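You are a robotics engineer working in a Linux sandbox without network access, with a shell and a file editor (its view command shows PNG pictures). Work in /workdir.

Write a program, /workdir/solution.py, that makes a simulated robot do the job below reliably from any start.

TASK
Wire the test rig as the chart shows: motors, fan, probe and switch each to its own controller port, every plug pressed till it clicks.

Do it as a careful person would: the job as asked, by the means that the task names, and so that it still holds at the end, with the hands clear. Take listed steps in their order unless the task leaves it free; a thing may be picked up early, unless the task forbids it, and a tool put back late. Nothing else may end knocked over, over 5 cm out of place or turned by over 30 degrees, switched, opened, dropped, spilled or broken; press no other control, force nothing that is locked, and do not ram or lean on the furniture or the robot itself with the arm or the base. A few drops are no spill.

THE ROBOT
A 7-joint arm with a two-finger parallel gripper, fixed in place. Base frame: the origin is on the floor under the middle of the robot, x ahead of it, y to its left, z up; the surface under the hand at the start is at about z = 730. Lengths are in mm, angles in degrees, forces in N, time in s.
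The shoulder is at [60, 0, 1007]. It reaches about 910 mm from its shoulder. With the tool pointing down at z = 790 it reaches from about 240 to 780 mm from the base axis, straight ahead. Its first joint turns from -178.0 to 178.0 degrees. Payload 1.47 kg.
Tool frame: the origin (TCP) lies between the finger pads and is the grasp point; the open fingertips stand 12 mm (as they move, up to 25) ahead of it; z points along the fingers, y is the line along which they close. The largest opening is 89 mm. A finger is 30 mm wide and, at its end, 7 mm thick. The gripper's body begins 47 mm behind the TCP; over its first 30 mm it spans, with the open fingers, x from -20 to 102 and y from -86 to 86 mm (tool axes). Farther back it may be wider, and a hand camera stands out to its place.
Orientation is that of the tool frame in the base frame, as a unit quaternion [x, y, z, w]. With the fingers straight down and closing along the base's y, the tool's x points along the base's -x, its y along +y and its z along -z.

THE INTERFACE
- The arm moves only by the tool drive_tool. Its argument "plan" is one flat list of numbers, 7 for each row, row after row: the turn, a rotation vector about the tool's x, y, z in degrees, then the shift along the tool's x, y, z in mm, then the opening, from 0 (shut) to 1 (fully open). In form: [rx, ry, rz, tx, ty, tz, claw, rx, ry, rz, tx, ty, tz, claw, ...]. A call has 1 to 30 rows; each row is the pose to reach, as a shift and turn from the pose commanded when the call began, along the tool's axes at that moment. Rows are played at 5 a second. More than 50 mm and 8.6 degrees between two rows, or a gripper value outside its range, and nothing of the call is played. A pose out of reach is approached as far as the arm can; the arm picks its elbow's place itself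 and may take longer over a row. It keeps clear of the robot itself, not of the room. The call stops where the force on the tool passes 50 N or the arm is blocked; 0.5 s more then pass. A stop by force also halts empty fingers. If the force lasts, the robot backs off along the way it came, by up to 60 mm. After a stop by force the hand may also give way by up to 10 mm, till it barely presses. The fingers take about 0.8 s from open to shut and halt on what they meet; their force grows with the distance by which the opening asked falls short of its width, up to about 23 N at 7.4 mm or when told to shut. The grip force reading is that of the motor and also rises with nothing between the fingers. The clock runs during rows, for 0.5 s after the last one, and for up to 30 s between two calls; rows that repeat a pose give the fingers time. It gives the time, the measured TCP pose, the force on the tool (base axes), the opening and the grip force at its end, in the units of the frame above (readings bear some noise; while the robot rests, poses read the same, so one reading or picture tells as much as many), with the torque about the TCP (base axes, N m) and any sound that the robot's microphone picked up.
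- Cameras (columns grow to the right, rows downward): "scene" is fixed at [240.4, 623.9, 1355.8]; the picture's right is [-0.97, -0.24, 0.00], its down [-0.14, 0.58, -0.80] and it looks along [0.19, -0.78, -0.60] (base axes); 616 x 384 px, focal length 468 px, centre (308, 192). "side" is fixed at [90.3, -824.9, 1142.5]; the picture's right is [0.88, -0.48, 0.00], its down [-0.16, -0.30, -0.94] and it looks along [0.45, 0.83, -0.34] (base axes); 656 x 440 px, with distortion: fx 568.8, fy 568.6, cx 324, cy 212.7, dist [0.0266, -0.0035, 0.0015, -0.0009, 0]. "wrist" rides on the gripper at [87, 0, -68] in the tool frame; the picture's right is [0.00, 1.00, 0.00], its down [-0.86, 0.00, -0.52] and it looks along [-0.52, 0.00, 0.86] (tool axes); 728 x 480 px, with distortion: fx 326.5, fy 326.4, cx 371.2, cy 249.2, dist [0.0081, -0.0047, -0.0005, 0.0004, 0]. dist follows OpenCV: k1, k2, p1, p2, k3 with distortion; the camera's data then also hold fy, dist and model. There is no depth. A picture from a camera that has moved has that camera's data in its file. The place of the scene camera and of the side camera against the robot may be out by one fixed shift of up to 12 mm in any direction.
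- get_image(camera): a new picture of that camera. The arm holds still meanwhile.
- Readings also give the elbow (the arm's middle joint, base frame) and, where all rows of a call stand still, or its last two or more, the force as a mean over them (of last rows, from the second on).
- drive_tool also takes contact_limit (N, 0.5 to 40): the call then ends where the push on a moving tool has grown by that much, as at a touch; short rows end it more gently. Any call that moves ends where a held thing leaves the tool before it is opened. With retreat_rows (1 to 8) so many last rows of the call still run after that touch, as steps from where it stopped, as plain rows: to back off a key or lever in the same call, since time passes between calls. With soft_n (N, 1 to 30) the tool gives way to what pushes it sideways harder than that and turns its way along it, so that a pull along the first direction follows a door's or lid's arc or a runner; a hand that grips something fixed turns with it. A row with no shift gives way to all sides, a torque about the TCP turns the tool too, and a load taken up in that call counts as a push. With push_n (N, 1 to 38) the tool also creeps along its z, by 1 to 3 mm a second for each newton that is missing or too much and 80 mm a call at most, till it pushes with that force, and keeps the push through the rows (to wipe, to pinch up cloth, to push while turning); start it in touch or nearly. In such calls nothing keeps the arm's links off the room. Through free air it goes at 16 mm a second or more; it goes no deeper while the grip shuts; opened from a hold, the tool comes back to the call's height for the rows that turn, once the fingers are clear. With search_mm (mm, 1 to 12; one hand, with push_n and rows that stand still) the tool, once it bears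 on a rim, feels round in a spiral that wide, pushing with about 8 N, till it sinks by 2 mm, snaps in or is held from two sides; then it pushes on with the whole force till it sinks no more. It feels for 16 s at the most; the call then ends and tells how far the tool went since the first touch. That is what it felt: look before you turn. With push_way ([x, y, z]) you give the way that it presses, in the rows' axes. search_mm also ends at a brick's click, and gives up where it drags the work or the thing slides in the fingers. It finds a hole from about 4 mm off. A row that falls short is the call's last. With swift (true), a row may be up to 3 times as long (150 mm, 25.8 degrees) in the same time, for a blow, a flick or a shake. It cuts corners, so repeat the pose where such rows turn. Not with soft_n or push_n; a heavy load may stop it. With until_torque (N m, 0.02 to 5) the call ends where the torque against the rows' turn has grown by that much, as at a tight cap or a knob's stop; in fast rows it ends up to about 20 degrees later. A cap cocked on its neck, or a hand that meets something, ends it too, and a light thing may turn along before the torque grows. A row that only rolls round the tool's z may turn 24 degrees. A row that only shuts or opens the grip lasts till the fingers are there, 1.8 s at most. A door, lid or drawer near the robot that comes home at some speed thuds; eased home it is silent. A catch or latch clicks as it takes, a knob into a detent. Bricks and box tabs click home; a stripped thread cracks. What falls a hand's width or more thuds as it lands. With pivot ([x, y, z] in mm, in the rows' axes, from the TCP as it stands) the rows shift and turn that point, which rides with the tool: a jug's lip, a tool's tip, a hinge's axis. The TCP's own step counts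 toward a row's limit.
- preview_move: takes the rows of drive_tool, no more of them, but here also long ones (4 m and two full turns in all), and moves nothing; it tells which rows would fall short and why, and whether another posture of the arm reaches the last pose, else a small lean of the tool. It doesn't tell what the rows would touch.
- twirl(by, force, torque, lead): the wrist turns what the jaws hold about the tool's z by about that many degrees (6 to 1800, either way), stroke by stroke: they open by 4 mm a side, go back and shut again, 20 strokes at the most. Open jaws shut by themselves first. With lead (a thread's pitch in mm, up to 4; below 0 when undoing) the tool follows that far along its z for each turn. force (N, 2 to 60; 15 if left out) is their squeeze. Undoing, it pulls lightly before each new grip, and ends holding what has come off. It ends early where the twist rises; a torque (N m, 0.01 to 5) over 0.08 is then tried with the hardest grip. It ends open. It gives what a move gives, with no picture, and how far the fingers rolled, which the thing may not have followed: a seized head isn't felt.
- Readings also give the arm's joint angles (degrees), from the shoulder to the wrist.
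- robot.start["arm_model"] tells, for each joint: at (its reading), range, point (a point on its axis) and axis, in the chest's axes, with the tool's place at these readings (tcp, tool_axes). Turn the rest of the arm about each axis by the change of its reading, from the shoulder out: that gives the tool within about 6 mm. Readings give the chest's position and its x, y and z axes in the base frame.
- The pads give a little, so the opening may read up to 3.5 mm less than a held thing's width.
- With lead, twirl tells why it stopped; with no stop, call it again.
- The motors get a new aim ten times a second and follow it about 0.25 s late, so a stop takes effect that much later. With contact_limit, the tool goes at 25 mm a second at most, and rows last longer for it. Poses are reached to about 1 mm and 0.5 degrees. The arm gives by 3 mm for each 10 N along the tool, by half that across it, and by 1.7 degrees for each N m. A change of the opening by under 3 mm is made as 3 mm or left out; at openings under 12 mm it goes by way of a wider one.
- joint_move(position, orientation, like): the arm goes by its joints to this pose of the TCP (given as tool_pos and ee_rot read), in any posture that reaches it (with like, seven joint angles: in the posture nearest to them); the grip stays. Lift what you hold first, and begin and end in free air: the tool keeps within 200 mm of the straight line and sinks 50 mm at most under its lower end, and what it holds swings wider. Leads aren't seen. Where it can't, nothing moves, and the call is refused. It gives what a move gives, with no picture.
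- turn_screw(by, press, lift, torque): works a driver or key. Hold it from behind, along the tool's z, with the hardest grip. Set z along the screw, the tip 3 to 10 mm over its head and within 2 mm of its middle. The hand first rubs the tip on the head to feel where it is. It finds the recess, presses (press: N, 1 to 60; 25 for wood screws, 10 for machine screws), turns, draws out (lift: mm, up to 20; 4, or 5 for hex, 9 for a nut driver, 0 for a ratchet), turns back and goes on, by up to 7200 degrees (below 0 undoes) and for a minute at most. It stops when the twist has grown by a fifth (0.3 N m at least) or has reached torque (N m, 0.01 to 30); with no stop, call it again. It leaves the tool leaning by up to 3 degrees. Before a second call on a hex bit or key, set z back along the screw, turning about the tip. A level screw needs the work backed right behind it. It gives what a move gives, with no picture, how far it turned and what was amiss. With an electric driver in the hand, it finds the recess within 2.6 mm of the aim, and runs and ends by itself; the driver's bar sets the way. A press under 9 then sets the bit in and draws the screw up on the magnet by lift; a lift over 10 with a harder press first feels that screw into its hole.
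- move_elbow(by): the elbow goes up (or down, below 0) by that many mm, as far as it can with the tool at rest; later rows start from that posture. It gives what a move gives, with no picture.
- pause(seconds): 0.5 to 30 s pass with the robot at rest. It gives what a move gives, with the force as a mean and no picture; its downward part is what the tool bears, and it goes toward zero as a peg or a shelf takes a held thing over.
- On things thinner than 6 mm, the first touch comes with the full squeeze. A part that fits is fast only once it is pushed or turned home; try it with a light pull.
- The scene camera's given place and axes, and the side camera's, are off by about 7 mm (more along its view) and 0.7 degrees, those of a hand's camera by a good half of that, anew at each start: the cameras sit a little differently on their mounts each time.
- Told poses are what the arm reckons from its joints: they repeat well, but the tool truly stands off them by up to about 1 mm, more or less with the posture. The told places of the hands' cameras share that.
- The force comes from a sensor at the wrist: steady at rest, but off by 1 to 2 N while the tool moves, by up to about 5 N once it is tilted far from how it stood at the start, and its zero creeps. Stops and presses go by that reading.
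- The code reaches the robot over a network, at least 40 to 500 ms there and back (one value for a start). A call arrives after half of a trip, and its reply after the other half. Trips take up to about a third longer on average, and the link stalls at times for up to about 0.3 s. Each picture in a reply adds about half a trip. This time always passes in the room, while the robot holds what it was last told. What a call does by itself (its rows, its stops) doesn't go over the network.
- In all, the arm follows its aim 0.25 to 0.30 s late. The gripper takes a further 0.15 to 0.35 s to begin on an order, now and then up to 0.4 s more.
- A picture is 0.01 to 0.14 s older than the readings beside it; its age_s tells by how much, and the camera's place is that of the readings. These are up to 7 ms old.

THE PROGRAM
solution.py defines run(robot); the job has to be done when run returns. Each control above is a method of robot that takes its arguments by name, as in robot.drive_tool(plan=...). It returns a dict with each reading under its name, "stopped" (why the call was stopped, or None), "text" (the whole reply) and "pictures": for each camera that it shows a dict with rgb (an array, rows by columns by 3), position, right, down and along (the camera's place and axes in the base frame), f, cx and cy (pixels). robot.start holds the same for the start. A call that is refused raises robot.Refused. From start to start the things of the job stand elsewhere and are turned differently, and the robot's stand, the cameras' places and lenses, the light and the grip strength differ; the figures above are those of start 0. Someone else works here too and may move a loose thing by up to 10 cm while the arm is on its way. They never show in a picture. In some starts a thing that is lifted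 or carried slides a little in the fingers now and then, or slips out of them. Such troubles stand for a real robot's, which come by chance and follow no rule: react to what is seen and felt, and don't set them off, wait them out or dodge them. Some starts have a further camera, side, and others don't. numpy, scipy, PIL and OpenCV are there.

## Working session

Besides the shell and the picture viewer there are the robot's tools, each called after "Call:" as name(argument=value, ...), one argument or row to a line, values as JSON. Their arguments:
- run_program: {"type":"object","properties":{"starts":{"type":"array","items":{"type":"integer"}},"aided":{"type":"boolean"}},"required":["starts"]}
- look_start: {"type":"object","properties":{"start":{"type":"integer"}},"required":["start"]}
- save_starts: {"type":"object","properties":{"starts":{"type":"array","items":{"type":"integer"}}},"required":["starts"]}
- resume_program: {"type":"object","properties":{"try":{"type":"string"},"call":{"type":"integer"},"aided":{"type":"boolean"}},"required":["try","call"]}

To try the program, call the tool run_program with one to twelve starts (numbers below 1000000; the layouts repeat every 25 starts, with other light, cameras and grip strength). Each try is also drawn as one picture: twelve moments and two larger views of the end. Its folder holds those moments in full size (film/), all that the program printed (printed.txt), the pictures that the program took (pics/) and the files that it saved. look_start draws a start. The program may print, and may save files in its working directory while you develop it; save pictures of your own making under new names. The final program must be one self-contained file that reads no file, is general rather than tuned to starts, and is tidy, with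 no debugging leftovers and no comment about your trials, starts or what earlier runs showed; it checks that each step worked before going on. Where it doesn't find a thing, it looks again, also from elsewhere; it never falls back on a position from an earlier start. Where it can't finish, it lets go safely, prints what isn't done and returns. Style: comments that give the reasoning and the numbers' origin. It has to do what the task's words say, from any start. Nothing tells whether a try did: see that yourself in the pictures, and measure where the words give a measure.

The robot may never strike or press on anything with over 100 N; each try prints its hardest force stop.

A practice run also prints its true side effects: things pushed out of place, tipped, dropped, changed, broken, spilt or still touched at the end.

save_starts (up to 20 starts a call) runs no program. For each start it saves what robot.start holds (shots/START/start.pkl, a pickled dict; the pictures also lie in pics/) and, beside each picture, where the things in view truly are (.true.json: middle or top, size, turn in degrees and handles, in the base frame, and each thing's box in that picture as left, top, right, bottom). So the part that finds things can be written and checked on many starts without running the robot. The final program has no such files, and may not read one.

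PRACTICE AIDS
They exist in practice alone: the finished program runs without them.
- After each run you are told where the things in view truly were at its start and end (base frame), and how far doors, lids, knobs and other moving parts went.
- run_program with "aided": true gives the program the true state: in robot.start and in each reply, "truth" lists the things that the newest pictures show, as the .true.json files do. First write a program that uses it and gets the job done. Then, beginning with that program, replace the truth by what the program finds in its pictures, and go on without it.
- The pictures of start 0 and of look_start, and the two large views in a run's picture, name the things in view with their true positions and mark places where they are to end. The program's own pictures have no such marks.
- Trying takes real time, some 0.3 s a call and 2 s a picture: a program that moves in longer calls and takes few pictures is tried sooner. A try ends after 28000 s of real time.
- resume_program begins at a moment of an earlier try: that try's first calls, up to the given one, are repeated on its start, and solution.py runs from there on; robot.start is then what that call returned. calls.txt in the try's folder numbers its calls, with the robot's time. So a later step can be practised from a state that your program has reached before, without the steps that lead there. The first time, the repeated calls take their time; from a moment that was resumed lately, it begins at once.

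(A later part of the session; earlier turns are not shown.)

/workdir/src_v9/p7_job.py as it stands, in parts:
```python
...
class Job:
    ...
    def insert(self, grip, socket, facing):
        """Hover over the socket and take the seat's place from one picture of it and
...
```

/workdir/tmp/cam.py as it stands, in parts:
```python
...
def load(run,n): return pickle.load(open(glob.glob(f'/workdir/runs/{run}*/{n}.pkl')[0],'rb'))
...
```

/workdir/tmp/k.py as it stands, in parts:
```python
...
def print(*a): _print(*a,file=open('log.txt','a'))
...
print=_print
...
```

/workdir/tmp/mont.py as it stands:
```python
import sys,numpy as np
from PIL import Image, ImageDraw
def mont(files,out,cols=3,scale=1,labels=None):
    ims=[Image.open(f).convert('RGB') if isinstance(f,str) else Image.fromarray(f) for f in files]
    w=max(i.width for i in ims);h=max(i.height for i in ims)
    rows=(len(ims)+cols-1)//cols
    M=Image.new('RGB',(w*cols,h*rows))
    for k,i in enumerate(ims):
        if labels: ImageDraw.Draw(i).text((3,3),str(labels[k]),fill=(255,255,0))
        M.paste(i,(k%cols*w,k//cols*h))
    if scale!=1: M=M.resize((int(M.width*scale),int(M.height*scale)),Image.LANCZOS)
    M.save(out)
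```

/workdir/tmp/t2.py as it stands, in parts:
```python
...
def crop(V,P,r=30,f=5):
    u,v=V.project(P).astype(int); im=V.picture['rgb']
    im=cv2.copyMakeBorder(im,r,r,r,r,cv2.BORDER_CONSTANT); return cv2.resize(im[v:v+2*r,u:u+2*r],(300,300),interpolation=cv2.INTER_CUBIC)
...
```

View /workdir/tmp/a.png

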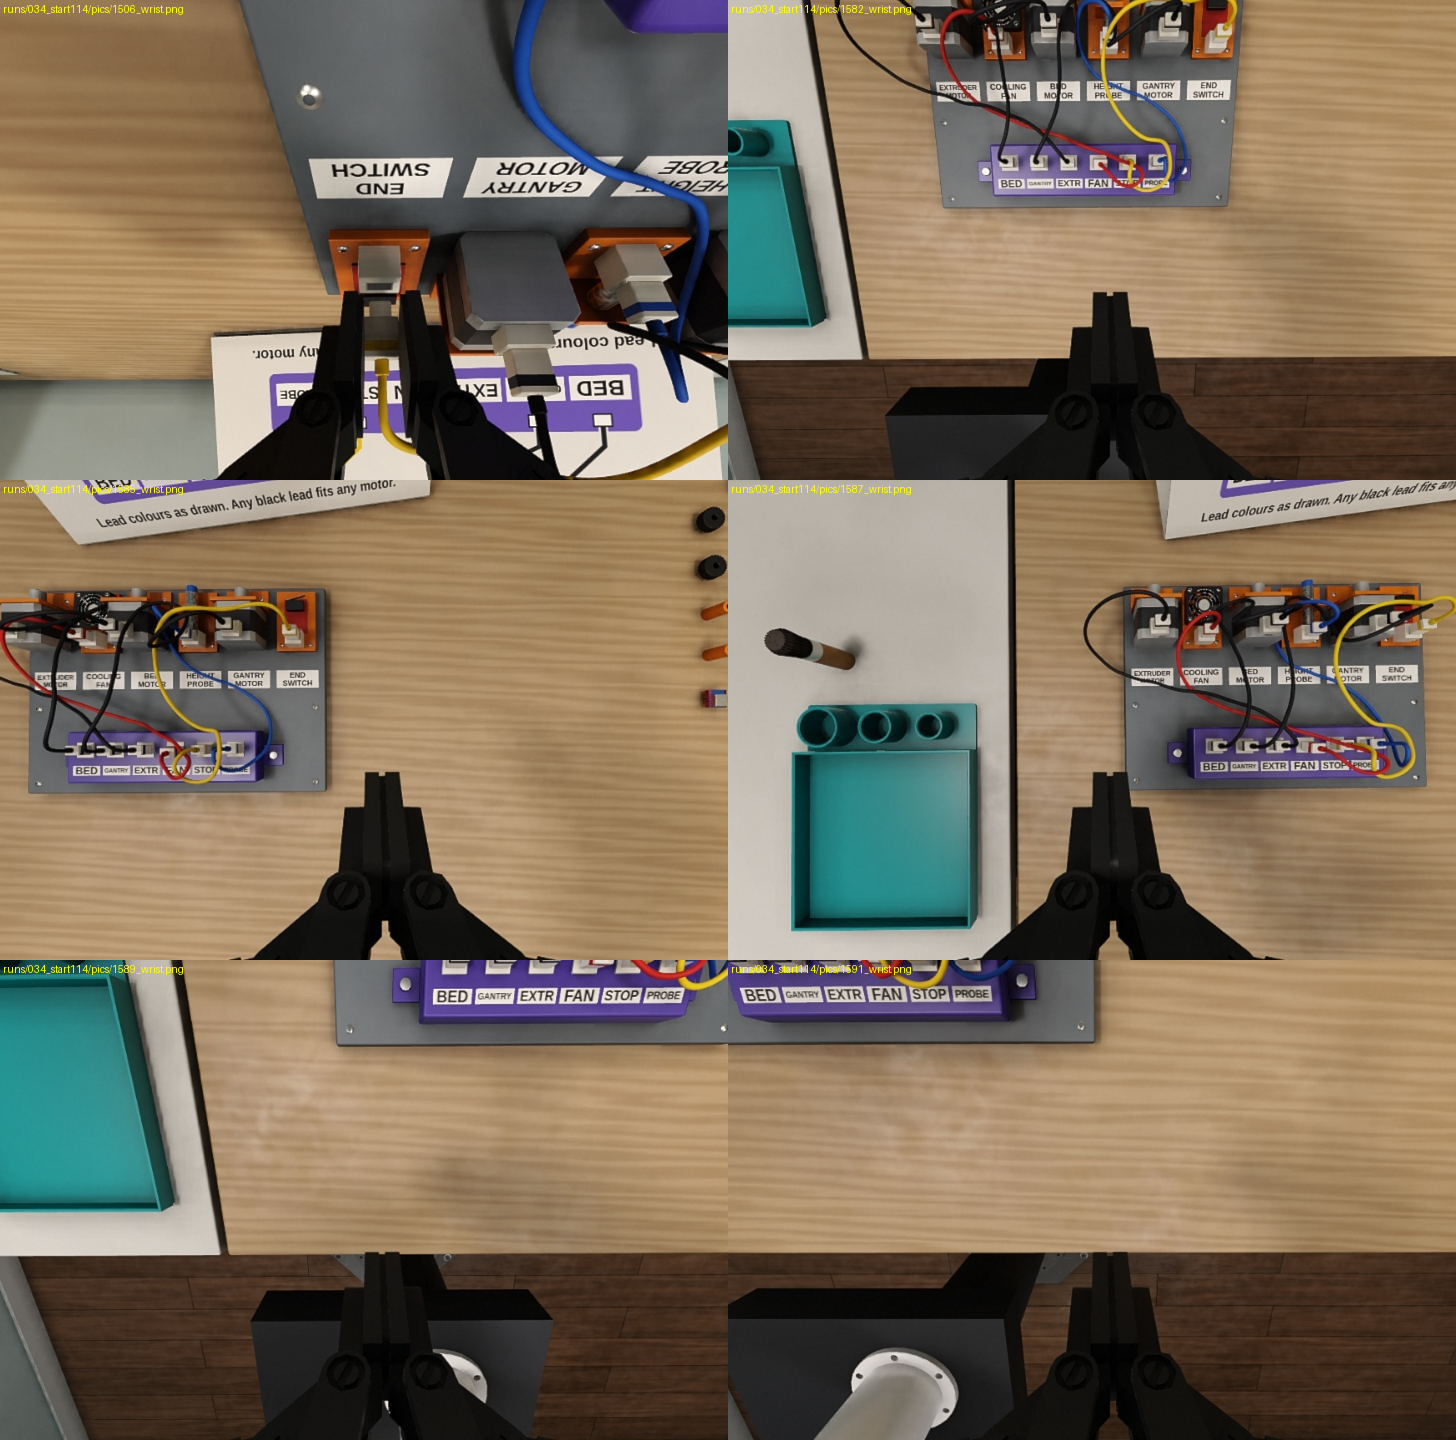

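```bash
cd /workdir && grep -n "pop\|sounds" solution.py; cat src/p7_job.py | sed -n 1,420p
```

```text
214:        self.sounds = []
227:        self.sounds += re.findall(r"snap|pop", str(reply.get("heard")))
1141:        self.heard = len(arm.sounds)
1145:        return self.arm.sounds[self.heard:][-1:] == ["snap"]
1201:                    self.wipe(wipes.pop(0))
1340:        """How many of the plugs that count as home have been heard to pop out again."""
1341:        return max(0, len(self.filled) - self.arm.sounds.count("snap") + self.arm.sounds.count("pop"))
1629:                rolls.pop(0)


# ---------------------------------------------------------------- the job

NEUTRAL = vec(0, -20, 0, 125, 0, 55, 0)     # hand high over the bench's front, every joint free

# Rig-frame target, distance, yaw and lean of the views that calibrate the camera:
# two far apart for its turn, three from around for its shift.
CALIBRATION = [((60, 190, 5), 340, 0, 28), ((60, -190, 5), 340, 0, 28), ((40, 0, 25), 270, -80, 5),
               ((40, 0, 25), 270, 80, 5), ((40, 0, 25), 270, 160, -10)]

# Rig-frame target, distance and lean of the views that cover the leads' reach.
OVERVIEW = [((-20, -20, 5), 400, 19), ((100, -230, 5), 390, 32), ((100, 200, 5), 390, 32),
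            ((-135, 140, 5), 320, 12), ((-135, -180, 5), 320, 12)]

# For a plug that those do not show: nearer views, row by row.
SEARCH = [((x, y, 5), 330 if x > -100 and abs(y) < 250 else 270, 19)
          for x, way in ((-190, 1), (-60, -1), (90, 1)) for y in (-300, -130, 40, 210)[::way]]

# Rig-frame target and lean of the views that tell empty sockets from full ones. Seen
# aslant, a plug hides the rim behind it, so a black one cannot pass for a mouth.
RECOUNT = [((x, y, 40), lean) for x, lean in ((0, 2), (122, 36), (0, 36)) for y in (-60, 60)]

# Along the row of ports, so that one side of each port is still free. The probe and
# the fan come before the ports in front of them, over which the camera has to hang.
ORDER = ["height probe", "end switch", "cooling fan", "extruder motor", "gantry motor", "bed motor"]
ATTEMPTS = 12       # steps and tries for one plug
LIFTS = 6           # moves to undo a weave; four leads make six pairs
PATIENCE = 4000.0   # s; twelve plugs take about half of that
FRONT = -240.0      # in the rig's frame, 30 mm short of the bench's edge
NEAR = 60.0         # a move this short leaves the curl in a cable as it is
TAUT = 393.0        # from a socket to the middle of the lead's other plug; 400 pulls with 1 N
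SNAG = 6.5          # N; the tilted hand reads up to 4.5 by itself, and a plug pulls out at 10


def holding(arm):
    """Whether the shut fingers have something between them; a cable reads 2 to 3 mm."""
    return arm.claw == 0 and arm.opening > 1


class Job:
    def __init__(self, robot):
        self.arm = Arm(robot)
        self.kinematics = self.arm.kinematics
        self.rig, self.mount, self.gain = None, np.zeros(6), np.ones(3)
        self.filled = []        # sockets whose plug has clicked
        self.views, self.plugs, self.cables, self.room = [], [], None, None
        self.stale = True       # whether those need a new look
        self.rest = []          # black plugs that are not of the lead in hand
        self.spots = []         # where the plug in hand has been laid so far
        self.lifted = []        # plugs that have been lifted out of a weave, as they lay

    # ------------------------------------------------------------ moving and looking

    def sweep_gap(self, a, b):
        """Least margin of the hand, the elbow and the robot's own foot on the way
        between two postures, unless that at an end is as small."""
        gaps = []
        for t in np.linspace(0, 1, 12):
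            p, R, points, _ = self.kinematics.forward(a + (b - a) * t)
            over = headroom(self.rig, p, R) if self.rig else p[2] - BENCH_Z - 180
            gaps.append(min(over, points[3, 2] - BENCH_Z - 200, np.hypot(*p[:2]) - 200))
        return min(gaps) - min(gaps[0], gaps[-1], 0)

    def routes(self, goal):
        """Ways to a posture, the simplest first."""
        def raised(q, by):
            p, R = self.kinematics.forward(q)[:2]
            return (self.kinematics.follow([(p + by * UP, R)], q) or [q])[0]

        yield [goal]
        for by in (120, 220):
            a, b = raised(self.arm.q, by), raised(goal, by)
            # With the upper arm upright, the elbow changes sides without the hand dipping.
            upright = (a + b) / 2 * vec(1, 0, 1, 0, 1, 0, 1) + vec(0, -10, 0, 120, 0, 60, 0)
            for vias in ([b], [a], [upright], [NEUTRAL], [a, b], [NEUTRAL, b], [a, NEUTRAL],
                         [a, upright, b], [a, NEUTRAL, b]):
                yield vias + [goal]

    def travel(self, goal):
        """The empty hand to a posture, high enough over everything."""
        best = (-np.inf, None)
        for route in self.routes(goal):
            gap = min(self.sweep_gap(a, b) for a, b in zip([self.arm.q] + route, route))
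            if gap > best[0]:
                best = (gap, route)
            if gap > -8:
                break
        log("travel", len(best[1]), round(best[0]))  #dev
        for q in best[1]:
            self.arm.swing(q)

    def view(self):
        return View(self.arm.picture(), self.mount, self.gain)

    def look(self, target, distance, yaw=0, lean=19):
        """A view of the target, with another lean if need be; None if out of reach."""
        for change in (0, -12, 12, -24):
            chain = self.kinematics.postures([view_pose(target, distance, yaw, lean + change)], self.arm.q)[0]
            if chain:
                self.travel(chain[0])
                return self.view()
        return None

    def shut(self):
        """Shut fingers catch no cable on the way; but they must not shut on one, or on a plug."""
        for _ in range(3):
            self.arm.grip(0)
            if not holding(self.arm):
                return
            log("NOT EMPTY")  #dev
            self.arm.grip(self.arm.opening + 10)
            self.rise(self.arm.p[2] + 60)

    def survey(self):
        """Find the rig, and calibrate the hand camera on it."""
        self.shut()
        for x, y, distance in ((560, 0, 400), (480, 120, 430), (480, -120, 430), (660, 0, 400)):
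            view = self.look(vec(x, y, BENCH_Z), distance)
            rig = view and find_rig(view)
            if rig:
                views = [self.look(rig.world(target), distance, rig.yaw + yaw, lean)
                         for target, distance, yaw, lean in CALIBRATION]
                rig, mount, share = calibrate([view] + [v for v in views if v], rig)
                log("rig", rig.origin, rig.yaw, mount, share)  #dev
                if share > 0.6:
                    self.rig, self.mount, self.gain = rig, mount, white_balance(view, rig)
                    return
        raise Trouble("the rig was not found")

    def pulled_out(self):
        """How many of the plugs that count as home have been heard to pop out again."""
        return max(0, len(self.filled) - self.arm.sounds.count("snap") + self.arm.sounds.count("pop"))

    def recount(self):
        """Find the sockets that have lost their plug. A cable can pass for a mouth in one view, but not in two."""
        rig = self.rig
        views = [self.look(rig.world(target), 340, rig.yaw, lean) for target, lean in RECOUNT]
        votes = {socket: sum(mouth_shows(view, rig, socket) for view in views if view) for socket in self.filled}
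        log("RECOUNT", votes)  #dev
        for socket in sorted(votes, key=votes.get, reverse=True)[:self.pulled_out()]:
            if votes[socket] > 1:
                self.filled.remove(socket)

    def overview(self, misses=0):
        """Find the loose plugs. Each time that one was missed, look harder and from other places."""
        rig = self.rig
        self.shut()
        if self.pulled_out():
            self.recount()
            misses = max(misses, 1)
        aside = 45 * heading(137 * misses) * (misses > 1)
        views = [self.look(rig.world(target) + aside, distance, rig.yaw, lean)
                 for target, distance, lean in (SEARCH if misses else OVERVIEW)]
        self.views = views = [view for view in views if view]
        xs, ys = rig.plan_axes()
        level = BENCH_Z + BODY_HEIGHT + 30 * (misses % 3 == 2)
        self.plugs = find_plugs(views, rig, self.filled, xs[:-110], ys, level, everywhere=misses > 0)
        self.cables, self.room = bench_maps(views, rig)
        self.stale = False
        log("SEEN", misses, "".join(sorted(plug.colour[2] for plug in self.plugs)), len(self.filled))  #dev
        for plug in self.plugs: log("  plug", plug, self.rig.local(plug.middle), plug.views)  #dev

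    def inspect(self, plug):
        """The plug as three near views show it, and those views; the hand keeps above the cables."""
        self.shut()
        yaw, distance = bearing(plug.p) / 2, 250 if self.rig.support(plug.middle) == BENCH_Z else 320
        views = [self.look(plug.middle + plug_axes(yaw) @ aside, distance, yaw)
                 for aside in ((-45, 55, 0), (-45, -55, 0), (35, 0, 0))]
        views = [view for view in views if view]
        xs, ys = (c + np.arange(-130, 130.0) for c in plug.p[:2])
        near = find_plugs(views, self.rig, self.filled, xs, ys, plug.p[2] + BODY_HEIGHT / 2)
        near = [found for found in near if not is_among(found, self.others(plug))]
        self.plugs = self.others(plug) + near
        found = min((found for found in near if found.colour == plug.colour),
                    key=lambda found: np.linalg.norm(found.middle - plug.middle), default=None)
        if found is None:
            raise Trouble(f"the {plug.colour} plug does not show from near")
        log("  INSPECT", found, self.rig.local(found.middle), found.views, "moved", found.middle - plug.middle)  #dev
        return found, views

    def approach(self, plug, posture, pose, height):
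        """Come down to so high over the plug's grasp pose, and return how it lies now:
        someone may have moved it, and the hand may push its cable on the way."""
        arm = self.arm
        arm.grip(GRASP_OPENING)
        self.travel(posture)
        found = refind_plug(self.view(), plug)
        if found is None:
            raise Trouble(f"the {plug.colour} plug is no longer where it was")
        p, R = pose(found)
        for over, step in ((60, 20), (height, 5)):
            if not arm.move(p + over * UP, R, step=step, contact_limit=8):
                raise Awkward(f"something is in the hand's way over the {plug.colour} plug")
        return refind_plug(self.view(), found) or found

    def others(self, plug):
        return [other for other in self.plugs if not is_among(other, [plug])]

    def boxes(self, plug):
        return obstacles(self.rig, self.filled, self.others(plug))

    # ------------------------------------------------------------ planning

    def carries(self, pick, grip, socket):
        """For each way in which the gripped plug can enter the socket: the camera's
        side, and the poses from over the pick to the seat."""
        for facing in grip.facings():
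            seat = grip.seat_pose(self.rig, socket, facing)
            if clearance(self.rig, *seat, obstacles(self.rig, self.filled), grip.width) > -1:
                # To a port the way is free; to a device it leads over the arched leads.
                top = seat[0][2] + 75 if is_port(socket) else BENCH_Z + 240
                yield facing, [*carry_poses(pick, seat, top), seat]

    def route(self, plug, socket):
        """The posture over the plug from which it can be picked as it lies and brought
        to the socket, or None."""
        grip = Grip(heel_range(socket)[1], plug.on_side)
        pick = pick_pose(self.rig, plug, grip.behind)
        # A plug that rests on its nose has its back 0.25 mm higher for each degree.
        afloat = lift_of(self.rig, plug) >= 5.5 + 0.25 * max(plug.dip, 0)
        on_controller = self.rig.support(plug.middle) > BENCH_Z + PLATE_TOP
        if afloat or on_controller or abs(plug.dip) > 36 or clearance(self.rig, *pick, self.boxes(plug)) < 0:
            return None
        options = [self.kinematics.postures([(pick[0] + 110 * UP, pick[1]), pick, *poses], self.arm.q, key=1)
                   for _, poses in self.carries(pick, grip, socket)]
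        chain = min(options, key=lambda option: option[1], default=[None])[0]
        return chain and chain[0]

    def free_spots(self, plug, socket, anchor):
        """Places on bare bench from which the plug can be picked, with its cable trailing
        back: to the anchor, if its other end is plugged in."""
        rig, options = self.rig, []
        behind = rig.world(anchor) if anchor else plug.point(-200, 0, 0)
        empty = [port[1] for _, port, _ in WIRING.values() if port not in self.filled]
        for x, y in np.mgrid[-230:-69:20, -350:276:25].reshape(2, -1).T:
            p = rig.world((x, y, BODY_HEIGHT / 2))
            reach, way, line = np.hypot(*(p - behind)[:2]), np.linalg.norm(p - plug.p), bearing(p - behind)
            # A place that has been tried is not tried again soon.
            cost = sum(max(0, 3 - np.linalg.norm(p - tried) / 30) for tried in self.spots)
            if way < NEAR and self.spots:
                # Laid out once and still askew, it has a curled cable; it is turned where it lies.
                cost, line = 0.3 * len(self.spots) + way / 60, line + wrap(plug.yaw - bearing(plug.p - behind))
                bends = [(bend, abs(bend) / 60) for bend in range(-80, 81, 20) if bend or way > 30]
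            elif way > 30 and ((250 < reach < 345) if anchor else (200 < reach < 450)):
                # The cable keeps the bend that it gets at the port, so it should not lean over empty ones.
                cost += way / 150 if anchor is None else (
                    abs(reach - 315) / 40 + way / 500 + any((port - anchor[1]) * (y - anchor[1]) > 0 for port in empty))
                bends = [(bend, abs(bend) / 25) for bend in range(-45, 46, 15)]
            else:
                continue
            for bend, effort in bends:
                spot = Plug(plug.colour, p, plug_axes(line + bend))
                # The wrist bends most for a plug that heads toward the robot.
                strain = 1.5 * np.cos(np.radians(spot.yaw - bearing(p))) ** 2
                options.append((cost + effort + self.crowding(spot) + strain, bend, spot))
        options.sort(key=lambda option: option[0])
        # Let go, a plug turns by some 15 degrees, and its cable takes back up to 0.6 of a
        # bend. One on its side may stay so or fall flat.
        rolls = (0, 90) if plug.on_side else (0,)
        for play in (15, 0):
            for _, bend, spot in options[:100]:
                turns = (min(0, -0.6 * bend) - play, max(0, -0.6 * bend) + play) if play else (0,)
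                if all(self.route(Plug(None, spot.p, plug_axes(spot.yaw + by, 0, roll)), socket) is not None
                       for roll in rolls[:1 + bool(play)] for by in turns):
                    yield spot

    def crowding(self, spot):
        """0 if there is bare bench for the fingers around a plug that lies so."""
        room = on_plan(self.room, self.rig, np.array([spot.point(-5, 0, 0), spot.point(-22, 0, 0)]))
        return max(0, 28 - room.min()) / 4

    def is_folded(self, plug):
        return self.rig.local(plug.p)[0] > -100 and twin_of(plug, self.others(plug)) is not None

    def spots_across(self, plug):
        """For a lead that lies folded beside the rig. Plugged in from there, it would swing
        its other end against the rig; drawn across the front, it opens out on free bench."""
        y, side = (-170, -1) if self.rig.local(plug.p)[1] > 0 else (110, 1)
        places = [self.rig.world((x, y + aside, BODY_HEIGHT / 2)) for x in (-130, -110, -150) for aside in (0, 35, -35)]
        for yaw in (100, 130, 160):     # the wrist may not turn all the way
            spots = [Plug(plug.colour, p, plug_axes(self.rig.yaw + side * yaw)) for p in places]
            yield from sorted(spots, key=self.crowding)[:4]

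    def pinches(self, plug, scatter):
        """The best pinch that leaves the hand room, for the camera at the nose and at the cable."""
        boxes = self.boxes(plug)
        options = pinches(self.rig, plug, boxes, scatter)[:150]
        ways = (options, map(Pinch.flipped, options))
        return [pinch for way in ways for pinch in islice(
            (pinch for pinch in way if clearance(self.rig, pinch.p, pinch.R, boxes, pinch.opening, 1) > -0.5), 1)]

    def lay_poses(self, plug, pinch, spot, anchor):
        """From over the pinch out to the front of the rig, on to over the spot, as far
        out as the lead reaches, and down."""
        x, y, _ = self.rig.local(pinch.p)
        high = max(pinch.p[2] + 25, BENCH_Z + (120 if x > -70 else 80))
        out, end = self.rig.world((-160 if x > -70 else x, y, 0)), spot.middle + pinch.along * spot.axes[:, 0]
        yaw, about = bearing(pinch.R[:, 0]), wrap(spot.yaw - pinch.yaw)
        far = end
        if anchor and not (self.spots and np.linalg.norm(spot.p - plug.p) < NEAR):
            behind = self.rig.world(anchor)
            far = behind + (TAUT + pinch.along) * heading(bearing(end - behind))
        stations = [((pinch.p + out) / 2, high - TIPS, 0)] if x > -70 else []
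        stations += [(out + (end - out) * k / 3, high - TIPS, (k + 1) / 4) for k in range(4)]
        stations += [(far, BENCH_Z + 55, 1), (end, BENCH_Z, 1)]
        return ([(vec(*pinch.p[:2], z), pinch.R) for z in (pinch.p[2] + 110, pinch.p[2], high)]
                + [from_above(vec(*p[:2], z), yaw + about * turned) for p, z, turned in stations])

    # ------------------------------------------------------------ laying a plug out

    def lay_plan(self, plug, options, spots, anchor):
        """The first spot that one of these pinches can bring the plug to: the spot, the
        pinch and its postures."""
        for spot in islice(spots, 15):
            ways = [(self.lay_poses(plug, pinch, spot, anchor), pinch) for pinch in options]
            plans = [(*self.kinematics.postures(poses, self.arm.q, key=1), pinch) for poses, pinch in ways
                     if all(np.hypot(*p[:2]) > 215 for p, _ in poses)]      # clear of the robot's foot
            chain, _, pinch = min(plans, key=lambda plan: plan[1], default=(None, None, None))
            if chain:
                return spot, pinch, chain
        raise Awkward(f"found no way to lay the {plug.colour} plug out")

    def lead(self, pose, posture):
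        """Straight on with a lead in the fingers, feeling for a snag."""
        arm = self.arm
        arm.move(*pose, step=15, contact_limit=5)
        if arm.touched:
            raise Trouble("a lead has snagged")
        if abs(arm.q - posture).max() > 40 or np.linalg.norm(arm.p - pose[0]) > 10:
            arm.swing(posture)

    def lay_out(self, plug, spots, anchor, failures):
        """Take the plug from above, lay it on one of the spots, and return about how it lies."""
        arm, scatter = self.arm, max(0, 0.7 * failures - 0.4)
        options = self.pinches(plug, scatter)
        if not options:
            raise Trouble(f"the fingers cannot get at the {plug.colour} plug")
        spot, planned, chain = self.lay_plan(plug, options, spots, anchor)
        log("LAY", plug, self.rig.local(plug.middle), "along", planned.along, "op", planned.opening, "->", round(spot.yaw), self.rig.local(spot.middle))  #dev

        def pinch_at(found):
            if np.linalg.norm(found.p - plug.p) < 1.5:
                return planned
            for pinch in self.pinches(found, scatter):
                if pinch.R[:, 0] @ planned.R[:, 0] > 0.7:
                    return pinch
            raise Awkward(f"the {plug.colour} plug has moved out of the fingers' way")

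        self.plugs = self.others(plug)
        found = self.approach(plug, chain[0], lambda found: (pinch_at(found).p, pinch_at(found).R), 35)
        pinch = pinch_at(found)
        arm.grip(pinch.opening)
        arm.move(pinch.p + 18 * UP, pinch.R, step=6, contact_limit=6, hold=1)
        arm.move(pinch.p - UP, pinch.R, step=2, contact_limit=3)
        arm.grip(0)
        log("  pinched along", pinch.along, "op", pinch.opening, "high %.1f" % (arm.p - pinch.p)[2], "width", arm.opening)  #dev
        if not holding(arm) or arm.opening > max(19, pinch.opening - 11):
            raise Awkward(f"the fingers missed the {plug.colour} plug")
        *way, far, place = self.lay_poses(plug, pinch, spot, anchor)[2:]
        self.spots.append(spot.p)
        for pose, posture in zip(way, chain[2:]):
            self.lead(pose, posture)
        if anchor:
            # The leads keep their bends and spring back into them, unless pulled straight.
            arm.move(*far, step=3, contact_limit=2.5)
            log("  pulled", round(np.hypot(*(arm.p - self.rig.world(anchor))[:2]) - pinch.along), arm.force)  #dev
        if not holding(arm):
            raise Trouble(f"the {plug.colour} plug slipped from the fingers")
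        arm.move(place[0] + 25 * UP, place[1], step=12, contact_limit=6)
        arm.move(place[0] + UP, place[1], step=3, contact_limit=3)
        arm.grip(max(GRASP_OPENING, pinch.opening))
        arm.shift(110 * UP, step=20)
        return spot

    # ------------------------------------------------------------ plugging in

    def bed(self, p, R, ground):
        """Press the gripped plug on the ground till the heels are down too. It turns onto
        its face in the fingers at about 12 N, and then slides in them at about 22."""
        arm = self.arm
        arm.move(vec(*p[:2], arm.p[2] + 1), R, step=2, hold=1)
        free = arm.force[2]
        shut = arm.opening  #dev
        for _ in range(14):
            if arm.p[2] < ground + HEEL_GAP + 0.3 or arm.force[2] - free > 32:
                break
            arm.move(vec(*p[:2], arm.p[2] - 1.8), R, hold=1)
        gap = max(HEEL_GAP, arm.p[2] - ground)
        log("  BED gap %.1f force %.0f open %.1f -> %.1f" % (arm.p[2] - ground, arm.force[2] - free, shut, arm.opening))  #dev
        arm.shift((0.2 * (arm.force[2] - free) + 1) * UP, hold=1)      # the arm gives 0.2 mm per N
        return gap

    def close_on(self, plug, behind, roll):
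        """Shut the fingers on the plug, rolled by so much, and leave it flat between level fingers."""
        arm = self.arm
        (p, R), (low, rolled) = (pick_pose(self.rig, plug, behind, by) for by in (0, roll))
        if roll:
            arm.grip(NARROW_OPENING)
        arm.move(low + 6 * UP, rolled, step=5, contact_limit=6)
        arm.move(low - 4 * UP, rolled, step=1.5, contact_limit=3)
        early = arm.p[2] - low[2]
        if early > 1.5:
            raise Awkward(f"something lies under the fingers beside the {plug.colour} plug")
        # A plug that its cable holds askew is gripped higher, which leaves a way to press it flat.
        askew = roll or abs(plug.dip) > 6 or lift_of(self.rig, plug) > 2
        high = max(lift_of(self.rig, plug), 2.5) if askew else 0
        arm.shift((HEEL_GAP + max(0, high - (low - p)[2])) * UP)
        arm.grip(0)
        log("  grip early %.1f high %.1f roll %.0f open %.1f" % (early, high, roll, arm.opening))  #dev
        gap = self.bed(p, R, p[2] + (-HEEL_GAP if roll else early)) if askew and 8 < arm.opening < 18.5 else HEEL_GAP
        return Grip(behind, arm.opening < (BODY_WIDTH + BODY_HEIGHT) / 2, gap)

    def pick(self, plug, socket, posture):
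        """Grip the plug so that it can go into the socket."""
        arm, (least, best, most) = self.arm, heel_range(socket)
        # Level pads jam on a plug that is rolled by 18 to 52 degrees, so they roll with it.
        jams = abs(plug.tipped) > (34 if plug.on_side else 14)
        rolls = ([] if jams else [0]) + [way * np.copysign(16, plug.tipped) for way in (1, -1)]
        plug = self.approach(plug, posture, lambda found: pick_pose(self.rig, found, best), 18)
```

```bash
cd /workdir && cat > tmp/zoomsock.py <<'E'
import sys,glob,re,json,numpy as np
sys.path.insert(0,'tmp')
from mont import mont
from PIL import Image
def zoom(run,s,P,lo=0,hi=99999,half=30,maxn=40,near=0):
    fs=sorted(glob.glob(f'runs/{run}_start{s}/pics/*_wrist.png'),key=lambda f:int(re.search(r'pics/(\d+)_',f).group(1)))
    out=[];lab=[]
    for f in fs:
        n=int(re.search(r'pics/(\d+)_',f).group(1))
        if not lo<=n<=hi: continue
        c=json.load(open(f[:-4]+'.json'))
        c=c.get('camera',c)
        R=np.c_[c['right'],c['down'],c['along']]
        q=(np.array(P)-c['position'])@R
        if q[2]<30 or (near and q[2]>near): continue
        u,v=q[0]/q[2]*c['f']+c['cx'],q[1]/q[2]*c['f']+c['cy']
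        if not(20<u<708 and 20<v<460): continue
        r=half*c['f']/q[2]
        im=Image.open(f).convert('RGB').crop((int(u-r),int(v-r),int(u+r),int(v+r))).resize((200,200),Image.LANCZOS)
        out.append(np.array(im));lab.append(f'{n} {q[2]:.0f}')
    return out,lab
if __name__=='__main__':
    a=sys.argv
    out,lab=zoom(a[1],a[2],[float(x) for x in a[3:6]],int(a[6]),int(a[7]),near=float(a[8]) if len(a)>8 else 0)
    print(len(out))
    k=np.unique(np.linspace(0,len(out)-1,35).astype(int))
    mont([out[i] for i in k],'tmp/a.png',cols=7,labels=[lab[i] for i in k])
E
cat runs/034_start114/pics/1582_wrist.json | head -c 600; python tmp/zoomsock.py 034 114 498 -81 778 400 2000
```

```text
{"position": [477.7, -86.2, 1135.3], "right": [0.0007, -1.0, 0.0026], "down": [-0.9779, -0.0001, 0.2091], "along": [-0.2091, -0.0026, -0.9779], "f": 326.5, "cx": 371.2, "cy": 249.2, "fy": 326.4, "dist": [0.0081, -0.0047, -0.0005, 0.0004, 0], "model": "radial", "age_s": 0.025}66
```

View /workdir/tmp/a.png

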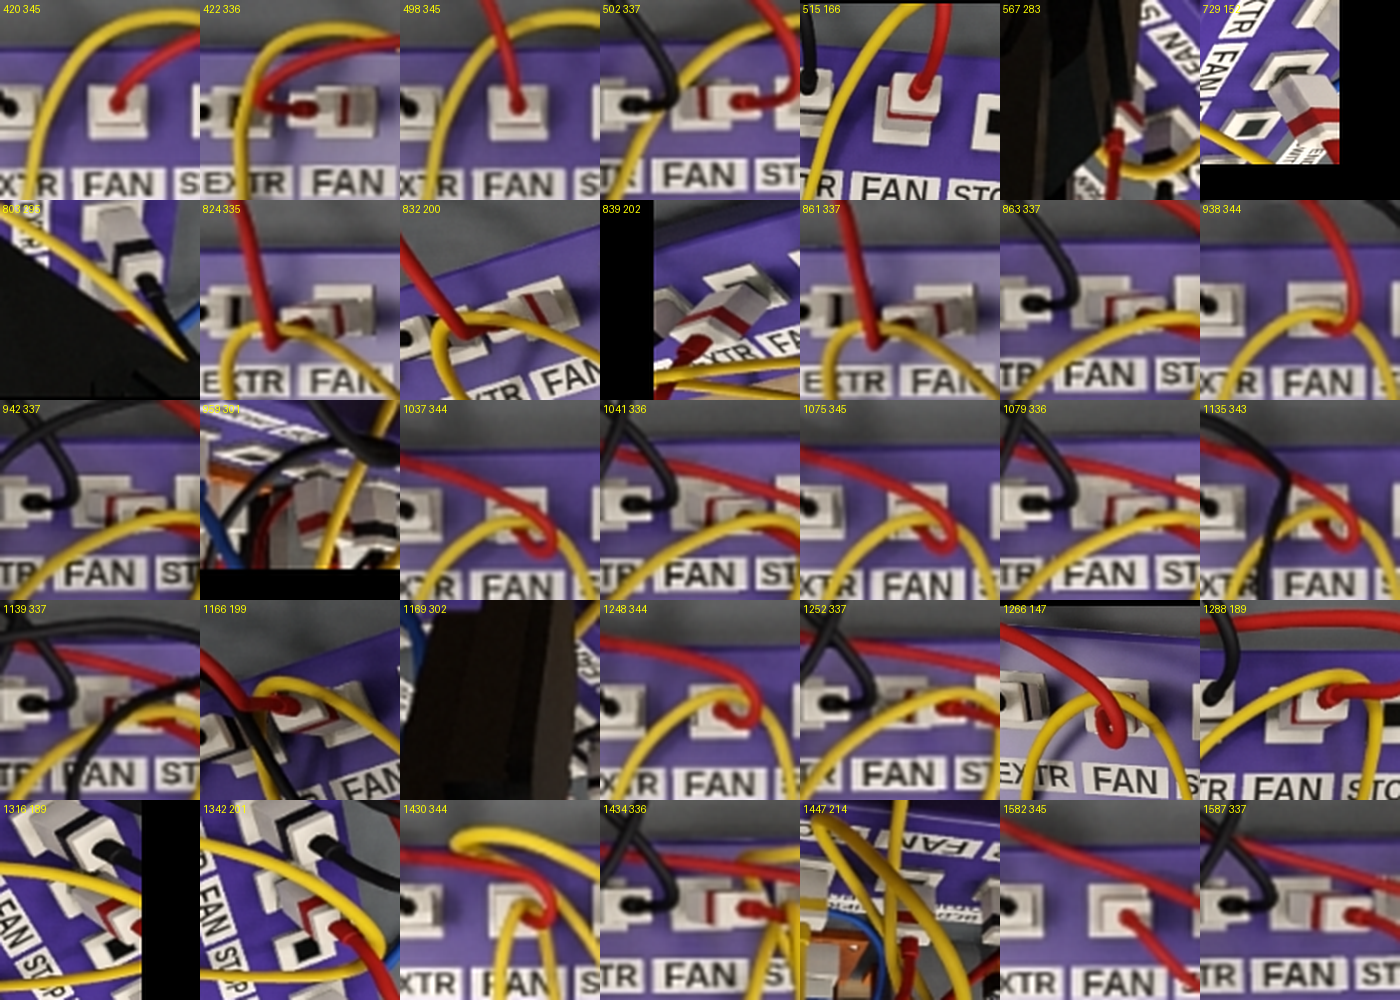

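```bash
cd /workdir && cat src/p6_insert.py; sed -n 420,700p src/p7_job.py
```

```text
# ---------------------------------------------------------------- into a socket

# Tries at a socket, in mm toward the camera and across. The mouth takes an error of
# 1 mm; along the camera's line of sight the plug's place is the less certain.
PECKS = [(-0.3, 0), (-1.8, 0), (1.2, 0), (-3.3, 0), (-0.3, 1.3), (-0.3, -1.3), (2.7, 0), (-4.8, 0),
         (-1.8, 1.3), (-1.8, -1.3), (1.2, 1.3), (1.2, -1.3), (4.2, 0), (-6.3, 0)]
ON_RIM = (0, 3.2)
TOUCH, PUSH = 5.0, 19.0     # N; a plug clicks at about 14 and slides in the fingers at about 22


class Insertion:
    """Feeling a held plug into its socket. A hard push on the rim would turn it in the
    fingers, so it first touches lightly: the mouth lets it 1.2 mm deeper than the rim."""

    def __init__(self, arm, seat, R):
        self.arm, self.seat, self.R = arm, seat, R
        self.heard = len(arm.sounds)
        self.line, self.rest = seat, arm.force[2]

    def clicked(self):
        return self.arm.sounds[self.heard:][-1:] == ["snap"]

    def depth(self):
        """Of the nose under the rim."""
        return NOSE_LENGTH - (self.arm.p[2] - self.seat[2])

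    def beside(self, toward, across):
        _, side, top = (self.R @ GRIP_AXES).T
        return self.seat + toward * top + across * side

    def back_off(self, depth):
        for _ in range(4):
            if self.depth() > depth + 0.8 and not self.clicked():
                self.arm.move(vec(*self.line[:2], self.arm.p[2] + self.depth() - depth), self.R, step=3)

    def sink(self, force, step):
        """Down till the push is that hard. The tool is steered back onto the line at
        every step, because the arm drifts sideways under load."""
        arm = self.arm
        for _ in range(14):
            if self.clicked() or arm.force[2] - self.rest > force or self.depth() > NOSE_LENGTH + 3:
                break
            arm.move(vec(*(self.line + 0.3 * (arm.p - self.line))[:2], arm.p[2] - step), self.R, hold=1)
            log("   press", (arm.p - self.line)[:2], "depth %.1f push %.1f" % (self.depth(), arm.force[2] - self.rest), arm.sounds[self.heard:])  #dev
        return self.depth()

    def touch(self, offset, start):
        """The depth at which the nose bears on something, so far beside the seat."""
        self.back_off(start)
        self.line = self.beside(*offset)
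        for _ in range(3):
            if not self.clicked():
                self.arm.move(self.line + (NOSE_LENGTH - start) * UP, self.R, hold=1)
            if np.linalg.norm((self.arm.p - self.line)[:2]) < 0.5:
                break
        depth = self.sink(TOUCH, 1.5)
        log("  touch", offset, "depth %.1f push %.1f" % (depth, self.arm.force[2] - self.rest))  #dev
        return depth

    def wipe(self, way):
        """A cable lies on the mouth: the nose pushes it off, just over the rim."""
        log("  WIPE", way)  #dev
        self.back_off(-8)
        for offset, height, step in ((way, 8, 5), (way, 1, 2), (-way, 1, 3), (-way, 8, 5)):
            self.line = self.beside(*offset)
            self.arm.move(self.line + (NOSE_LENGTH + height) * UP, self.R, step=step, contact_limit=3)

    def push(self, rim):
        """The nose has found the mouth. Once it is in, the socket keeps it straight."""
        if self.sink(PUSH, 2) > rim + 2:
            self.sink(PUSH + 7, 2)

    def run(self):
        """True if the plug clicked."""
        wipes, rim, pushes = [vec(-11, 0), vec(0, 9)], None, 0
        for offset in PECKS:
            while rim is None:
                rim = self.touch(ON_RIM, -2.5)
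                if rim < -1.5 and wipes:
                    self.wipe(wipes.pop(0))
                    rim = None
            if not -2 < rim < 3.5 or self.arm.opening < 8 or self.clicked():
                break       # the plug does not sit in the fingers as it did
            if self.touch(offset, rim - 2) > rim + 0.6:
                self.push(rim)
                rim, pushes = None, pushes + 1
            if self.clicked() or pushes == 3:
                break
        self.back_off(-3)
        log("  insertion", self.clicked(), offset, pushes)  #dev
        return self.clicked()
        plug = self.approach(plug, posture, lambda found: pick_pose(self.rig, found, best), 18)
        for _ in range(5):
            grip = self.close_on(plug, best, rolls[0])
            if abs(arm.opening - grip.width) < 0.8:
                grip = grip.measured(self.view(), 12)
                if grip is None:
                    raise Awkward(f"the {plug.colour} plug does not show between the fingers")
                if least < grip.behind < most:
                    return grip
                plug = plug.moved((grip.behind - best) * heading(plug.yaw))
            elif BODY_HEIGHT < arm.opening < 18.5 and len(rolls) > 1:
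                rolls.pop(0)
            else:
                raise Awkward(f"the fingers did not shut on the {plug.colour} plug's sides")
            arm.grip(NARROW_OPENING)
        raise Awkward(f"got no good grip on the {plug.colour} plug")

    def insert(self, grip, socket, facing):
        """Hover over the socket and take the seat's place from one picture of it and
        the plug, so that the arm's and the camera's errors cancel. True if the plug clicked."""
        arm = self.arm
        p, R = grip.seat_pose(self.rig, socket, facing)
        arm.move(p + 45 * UP, R, step=12, contact_limit=8)
        arm.move(p + (NOSE_LENGTH + 7) * UP, R, step=5, contact_limit=8)
        arm.shift(np.zeros(3), hold=1)      # the pose that goes with the picture is read at rest
        view = self.view()
        grip = grip.measured(view, 6) or grip
        if arm.p[2] > p[2] + NOSE_LENGTH + 15 or grip.behind < heel_range(socket)[0] - 1.5:
            return False        # the way is blocked, or the plug has slid back between the fingers
        p, R = grip.seat_pose(self.rig, socket, facing)
        return Insertion(arm, p + rig_offset(view, self.rig), R).run()

    def plug_in(self, plug, socket, posture):
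        arm = self.arm
        grip = self.pick(plug, socket, posture)
        pick, ways = (arm.p, arm.R), []
        for facing, poses in self.carries(pick, grip, socket):
            chain = self.kinematics.follow(poses, arm.q)
            if chain:
                cost = self.kinematics.strain(np.array(chain)).max() + abs(chain[-1] - arm.q).max() / 200
                ways.append((cost, facing, poses))
        if not ways:
            raise Awkward(f"the {plug.colour} plug cannot reach its socket in this grip")
        _, facing, poses = min(ways)
        # A raised nose cannot be pressed down. Swung nose down and put back, the plug
        # has its cable bent the other way.
        raised = plug.dip < -11
        poses = poses[:5] if raised else poses
        arm.shift(45 * UP, step=12)
        passed = arm.pass_through(poses, SNAG)
        if arm.opening < 8:
            raise Trouble(f"the {plug.colour} plug slipped from the fingers")
        snagged = len(passed) < len(poses) - 1
        if snagged: log("SNAG", arm.force)  #dev
        if snagged or raised or not self.insert(grip, socket, facing):
            self.rise(passed[-1][0][2])
            if arm.opening > 8:
                arm.pass_through([*passed[::-1], pick])
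                arm.move(pick[0] + UP, pick[1], step=5, contact_limit=4)
            raise (Snag if snagged else Awkward)(f"the {plug.colour} plug did not go in")
        log("SEATED", socket, facing)  #dev
        self.filled.append(socket)
        self.stale = True
        arm.grip(grip.width + 10)
        self.rise(BENCH_Z + 250)

    def rise(self, height):
        """Up out of the cables, gently: a plug pulls out at 10 N."""
        arm = self.arm
        away = bearing(-arm.R[:, 0])
        for k in range(8):
            if arm.p[2] < height - 5:
                arm.move(vec(*arm.p[:2], height), step=10, contact_limit=5)
            if arm.p[2] > height - 20:
                return
            log("HOOKED" if arm.stopped else "SHORT", arm.p, arm.force)  #dev
            if arm.stopped:
                # The hand has hooked a cable; it slips out from under it, first away from the camera's side.
                arm.shift(-5 * UP)
                arm.shift(30 * heading(away + (0, 90, -90, -90, 90, 180, 180, 0)[k]), step=10, contact_limit=5)
            else:
                # The wrist is straight and has lost a freedom; it bends as the hand turns upright.
                arm.shift(20 * UP, 28 * np.cross(UP, arm.R[:, 2]), step=10, contact_limit=5)

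    def let_go(self):
        """Set down whatever the fingers hold, and get clear."""
        arm = self.arm
        if holding(arm):
            gap = clearance(self.rig, arm.p, arm.R, obstacles(self.rig, self.filled), arm.opening)
            if gap > 8:
                arm.shift((4 - gap) * UP, step=10, contact_limit=3)
        if arm.claw == 0:
            arm.grip(arm.opening + 9)
        self.rise(BENCH_Z + (250 if self.rig.local(arm.p)[0] > -60 else 130))

    # ------------------------------------------------------------ lead by lead

    def drawback(self, plug, partners, socket):
        """For the choice of the end that goes first. The other end keeps its bearing from the
        port and comes to rest up to 310 mm away, which may be past the bench's edge. From
        nearer than 270 it is pushed about, and may roll or climb the rig."""
        if self.is_folded(plug):
            return abs(self.rig.local(plug.p)[1]) / 30      # the inner plug draws the lead open
        cost = float(is_hemmed(plug, self.cables, self.rig) or self.route(plug, socket) is None)
        for x, y, _ in (self.rig.local(other.p) - socket for other in partners if other is not plug):
            reach = np.hypot(x, y)
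            cost += max((270 - reach) / 50, (reach - 330) / 150, 0) + 3 * (310 * x / reach < FRONT)
        return cost

    def shift(self, plug, socket, anchor, failures):
        """Move a plug that cannot be plugged in as it lies. Returns about how it lies then, if that is known."""
        if anchor or not self.is_folded(plug):
            return self.lay_out(plug, self.free_spots(plug, socket, anchor), anchor, failures)
        self.lay_out(plug, self.spots_across(plug), None, failures)
        self.stale, self.spots = True, []
        return None

    def connect(self, socket, choose, anchor):
        """Put one of the plugs that choose offers into the socket. anchor is the socket
        that holds the lead's other end, or None."""
        plug, tried, picks, misses, self.spots = None, [], 0, 0, []

        def failures(plug):
            """How often it has been handled and still lies as it did."""
            return sum(np.linalg.norm(plug.p - was.p) < 15 and abs(wrap(plug.yaw - was.yaw)) < 20
                       and abs(plug.dip - was.dip) < 12 for was in tried)

        for _ in range(ATTEMPTS):
            if socket in self.filled or misses > 4 or self.arm.time > PATIENCE:
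                break
            try:
                if plug is None:
                    if self.stale:
                        self.overview(misses)
                    plugs = choose(misses)
                    if not plugs:
                        raise Trouble("a plug was not seen")
                    plug = min(plugs, key=lambda plug: 2 * failures(plug) + (
                        len(plugs) > 1 and self.drawback(plug, [] if anchor else plugs, socket)))
                plug, views = self.inspect(plug)
                folded = anchor is None and self.is_folded(plug)
                hemmed = failures(plug) < 2 and is_hemmed(plug, bench_maps(views, self.rig)[0], self.rig)
                if hemmed: log("HEMMED")  #dev
                # Beside the rig a lead lies under the arches of those that are wired, and would lift them.
                beneath = anchor and self.rig.local(plug.middle)[0] > -40
                # A pick may fail by chance; after two, or one snag, the plug is moved.
                posture = None if folded or hemmed or beneath or picks > 1 else self.route(plug, socket)
                if posture is None:
                    moved = self.shift(plug, socket, anchor, max(0, failures(plug) - picks))
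                    tried.append(plug)
                    plug, picks = moved, 0
                else:
                    log("PICK", plug, self.rig.local(plug.middle), socket)  #dev
                    picks += 1
                    self.plug_in(plug, socket, posture)
            except Trouble as trouble:
                log("TROUBLE", trouble)  #dev
                tried += [plug] if plug else []
                picks += isinstance(trouble, Snag)
                # An awkward plug is still about where it was; after anything else, look afresh.
                if not isinstance(trouble, Awkward) or failures(plug) > 3:
                    misses += plug is None or failures(plug) > 1
                    plug, picks, self.stale = None, 0, True
                self.let_go()
            except Exception:  #dev
                import traceback; log("BUG", traceback.format_exc()); print(traceback.format_exc()[-400:])  #dev
                plug, self.stale = None, True; self.let_go()  #dev
        if socket not in self.filled:
            raise Trouble(f"no plug could be brought home in the socket at {socket}")

    def loose(self, colour):
        return [plug for plug in self.plugs if plug.colour == colour]

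    def ends_in(self, name):
        return sum(socket in self.filled for socket in WIRING[name][1:])

    def black_leads(self):
        """The pairs of loose black plugs that share a cable, and the plugs left over."""
        pairs, odd = [], self.loose("black")
        for partner in (lambda plug: trace(plug, odd, self.cables, self.rig)[0], lambda plug: twin_of(plug, odd)):
            for plug in list(odd):
                other = plug in odd and partner(plug)
                if other:
                    pairs.append([plug, other])
                    odd = [left for left in odd if left not in (plug, other)]
        return pairs, odd

    def on_rig(self, plugs):
        return any(self.rig.support(plug.middle) > BENCH_Z for plug in plugs)

    def stretched_leads(self):
        """The loose leads in front of the rig, one of each colour."""
        leads = {}
        for plug in self.plugs:
            if plug.colour not in leads and not self.is_folded(plug):
                end, track = trace(plug, self.loose(plug.colour), self.cables, self.rig)
                if end:
                    leads[plug.colour] = Lead((plug, end), track)
        return list(leads.values())

    def ways_apart(self, lead, end, leads, crossed):
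        """Spots to which this end of a lead can be lifted so that the weave gets less, each with its
        cost. It swings about a point between the last lead that it lies on and the first over it."""
        plug, line = lead.plugs[end], lead.line[::1 - 2 * end]
        over, under = ([abs(end * len(line) - step) for colour, step in side if colour == lead.colour]
                       for side in zip(*crossed))
        passed = [step for step in over if step < min(under, default=0)]
        if not passed:
            return
        free = (max(passed) + min(under)) // 2
        pairs = [(upper, lower, abs(end * len(line) - step)) for (upper, step), (lower, _) in crossed]
        kept = [(upper, lower) for upper, lower, step in pairs if upper != lead.colour or step > free]
        yaws = bearing(plug.p[:2] - line[free]) + np.arange(-80, 81, 4)
        left = [weave(kept + [(lead.colour, other.colour) for other in leads
                              if other is not lead and other.is_crossed_by(line[free], yaw, free + 20)]) for yaw in yaws]
        # The cable is stiff and will not lie quite straight, so neighbouring directions count too.
        gains = weave([pair[:2] for pair in pairs]) - gaussian_filter(vec(*left), 2)
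        for yaw, gain in zip(yaws, gains):
            p = vec(*line[free], BENCH_Z + BODY_HEIGHT / 2) + (free + 8) * heading(yaw)
            spot, (x, y, _) = Plug(plug.colour, p, plug_axes(yaw)), self.rig.local(p)
            if gain > 0.4 and FRONT < x < -70 and -350 < y < 280:
                tried = sum(is_among(plug, [was]) for was in self.lifted)
                yield 8 * tried - 10 * gain + abs(yaw - yaws.mean()) / 40 + self.crowding(spot) / 2, spot

    def unweave(self, leads, crossed):
        """Where leads lie over one another in a ring, lift one end out of it. False if none will do."""
        ways = [(sorted(self.ways_apart(lead, end, leads, crossed), key=lambda way: way[0]), lead.plugs[end])
                for lead in leads for end in (0, 1)]
        spots, plug = min(ways, key=lambda way: way[0][0][0] if way[0] else np.inf)
        if not spots or len(self.lifted) >= LIFTS:
            return False
        log("UNWEAVE", plug.colour, [round(cost, 1) for cost, _ in spots[:3]])  #dev
        self.lifted.append(plug)
        self.stale = True
        self.lay_out(self.inspect(plug)[0], (spot for _, spot in spots), None, 0)
        return True

    def topmost(self, due):
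        """The first lead, or the one that lies over it, or over that in turn; None if leads had
        to be moved first. Lifted from under another, a lead would carry it onto the rig."""
        leads = self.stretched_leads()
        name, crossed, passed = due[0], crossings(self.views, leads), []
        while True:
            passed.append(WIRING[name][0])
            over = [upper for (upper, _), (lower, _) in crossed if lower == passed[-1]]
            higher = [other for other in due if WIRING[other][0] in over and WIRING[other][0] not in passed]
            if not higher:
                return None if over and self.unweave(leads, crossed) else name
            name = higher[0]

    def wire(self, name):
        colour, port, socket = WIRING[name]
        # Leads of this colour, besides this one, that lie loose.
        alike = sum(WIRING[other][0] == colour and not self.ends_in(other) for other in WIRING if other != name)

        def first_end(_):
            plugs = self.loose(colour)
            if alike:
                pairs, odd = self.black_leads()
                pairs += [odd] if odd and len(pairs) == alike else []
                # The leads in front go before the coiled ones beside the rig, which need the room.
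                plugs = min(pairs, default=[], key=lambda pair: (
                    not self.on_rig(pair), any(map(self.is_folded, pair)), self.rig.local(pair[0].p)[1]))
            self.rest = [plug for plug in self.loose(colour) if plug not in plugs]
            return plugs

        def second_end(misses):
            """The plugs of the other black leads are those that have not moved, or that pair up."""
            plugs = [plug for plug in self.loose(colour) if not (alike and is_among(plug, self.rest))]
            if len(self.loose(colour)) - len(plugs) < 2 * alike:
                pairs, odd = self.black_leads()
                plugs = [plug for plug in plugs if plug in odd and (len(pairs) == alike or misses)]
            return plugs

        if not self.ends_in(name):
            self.connect(port, first_end, None)
            self.overview()
        if self.ends_in(name) == 1:
            anchor, free = (port, socket) if port in self.filled else (socket, port)
            self.connect(free, second_end, anchor)
```

```bash
cd /workdir && python - <<'E'
import sys,glob,re
sys.path.insert(0,'tmp')
from mont import mont
fs=sorted(glob.glob('runs/034_start114/pics/*_wrist.png'),key=lambda f:int(re.search(r'pics/(\d+)_',f).group(1)))
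fs=[f for f in fs if 512<=int(re.search(r'pics/(\d+)_',f).group(1))<=735]
print([f.split('/')[-1][:4] for f in fs])
mont(fs[:30],'tmp/a.png',cols=5,labels=[f.split('/')[-1] for f in fs],scale=0.45)
E
```

```text
['512_', '515_', '519_', '534_', '536_', '538_', '542_', '545_', '560_', '562_', '564_', '567_', '571_', '586_', '588_', '590_', '594_', '597_', '614_', '616_', '618_', '622_', '625_', '640_', '642_', '644_', '648_', '651_', '666_', '668_', '670_', '674_', '677_', '692_', '694_', '696_', '700_', '703_', '718_', '720_', '722_', '726_', '729_']
```

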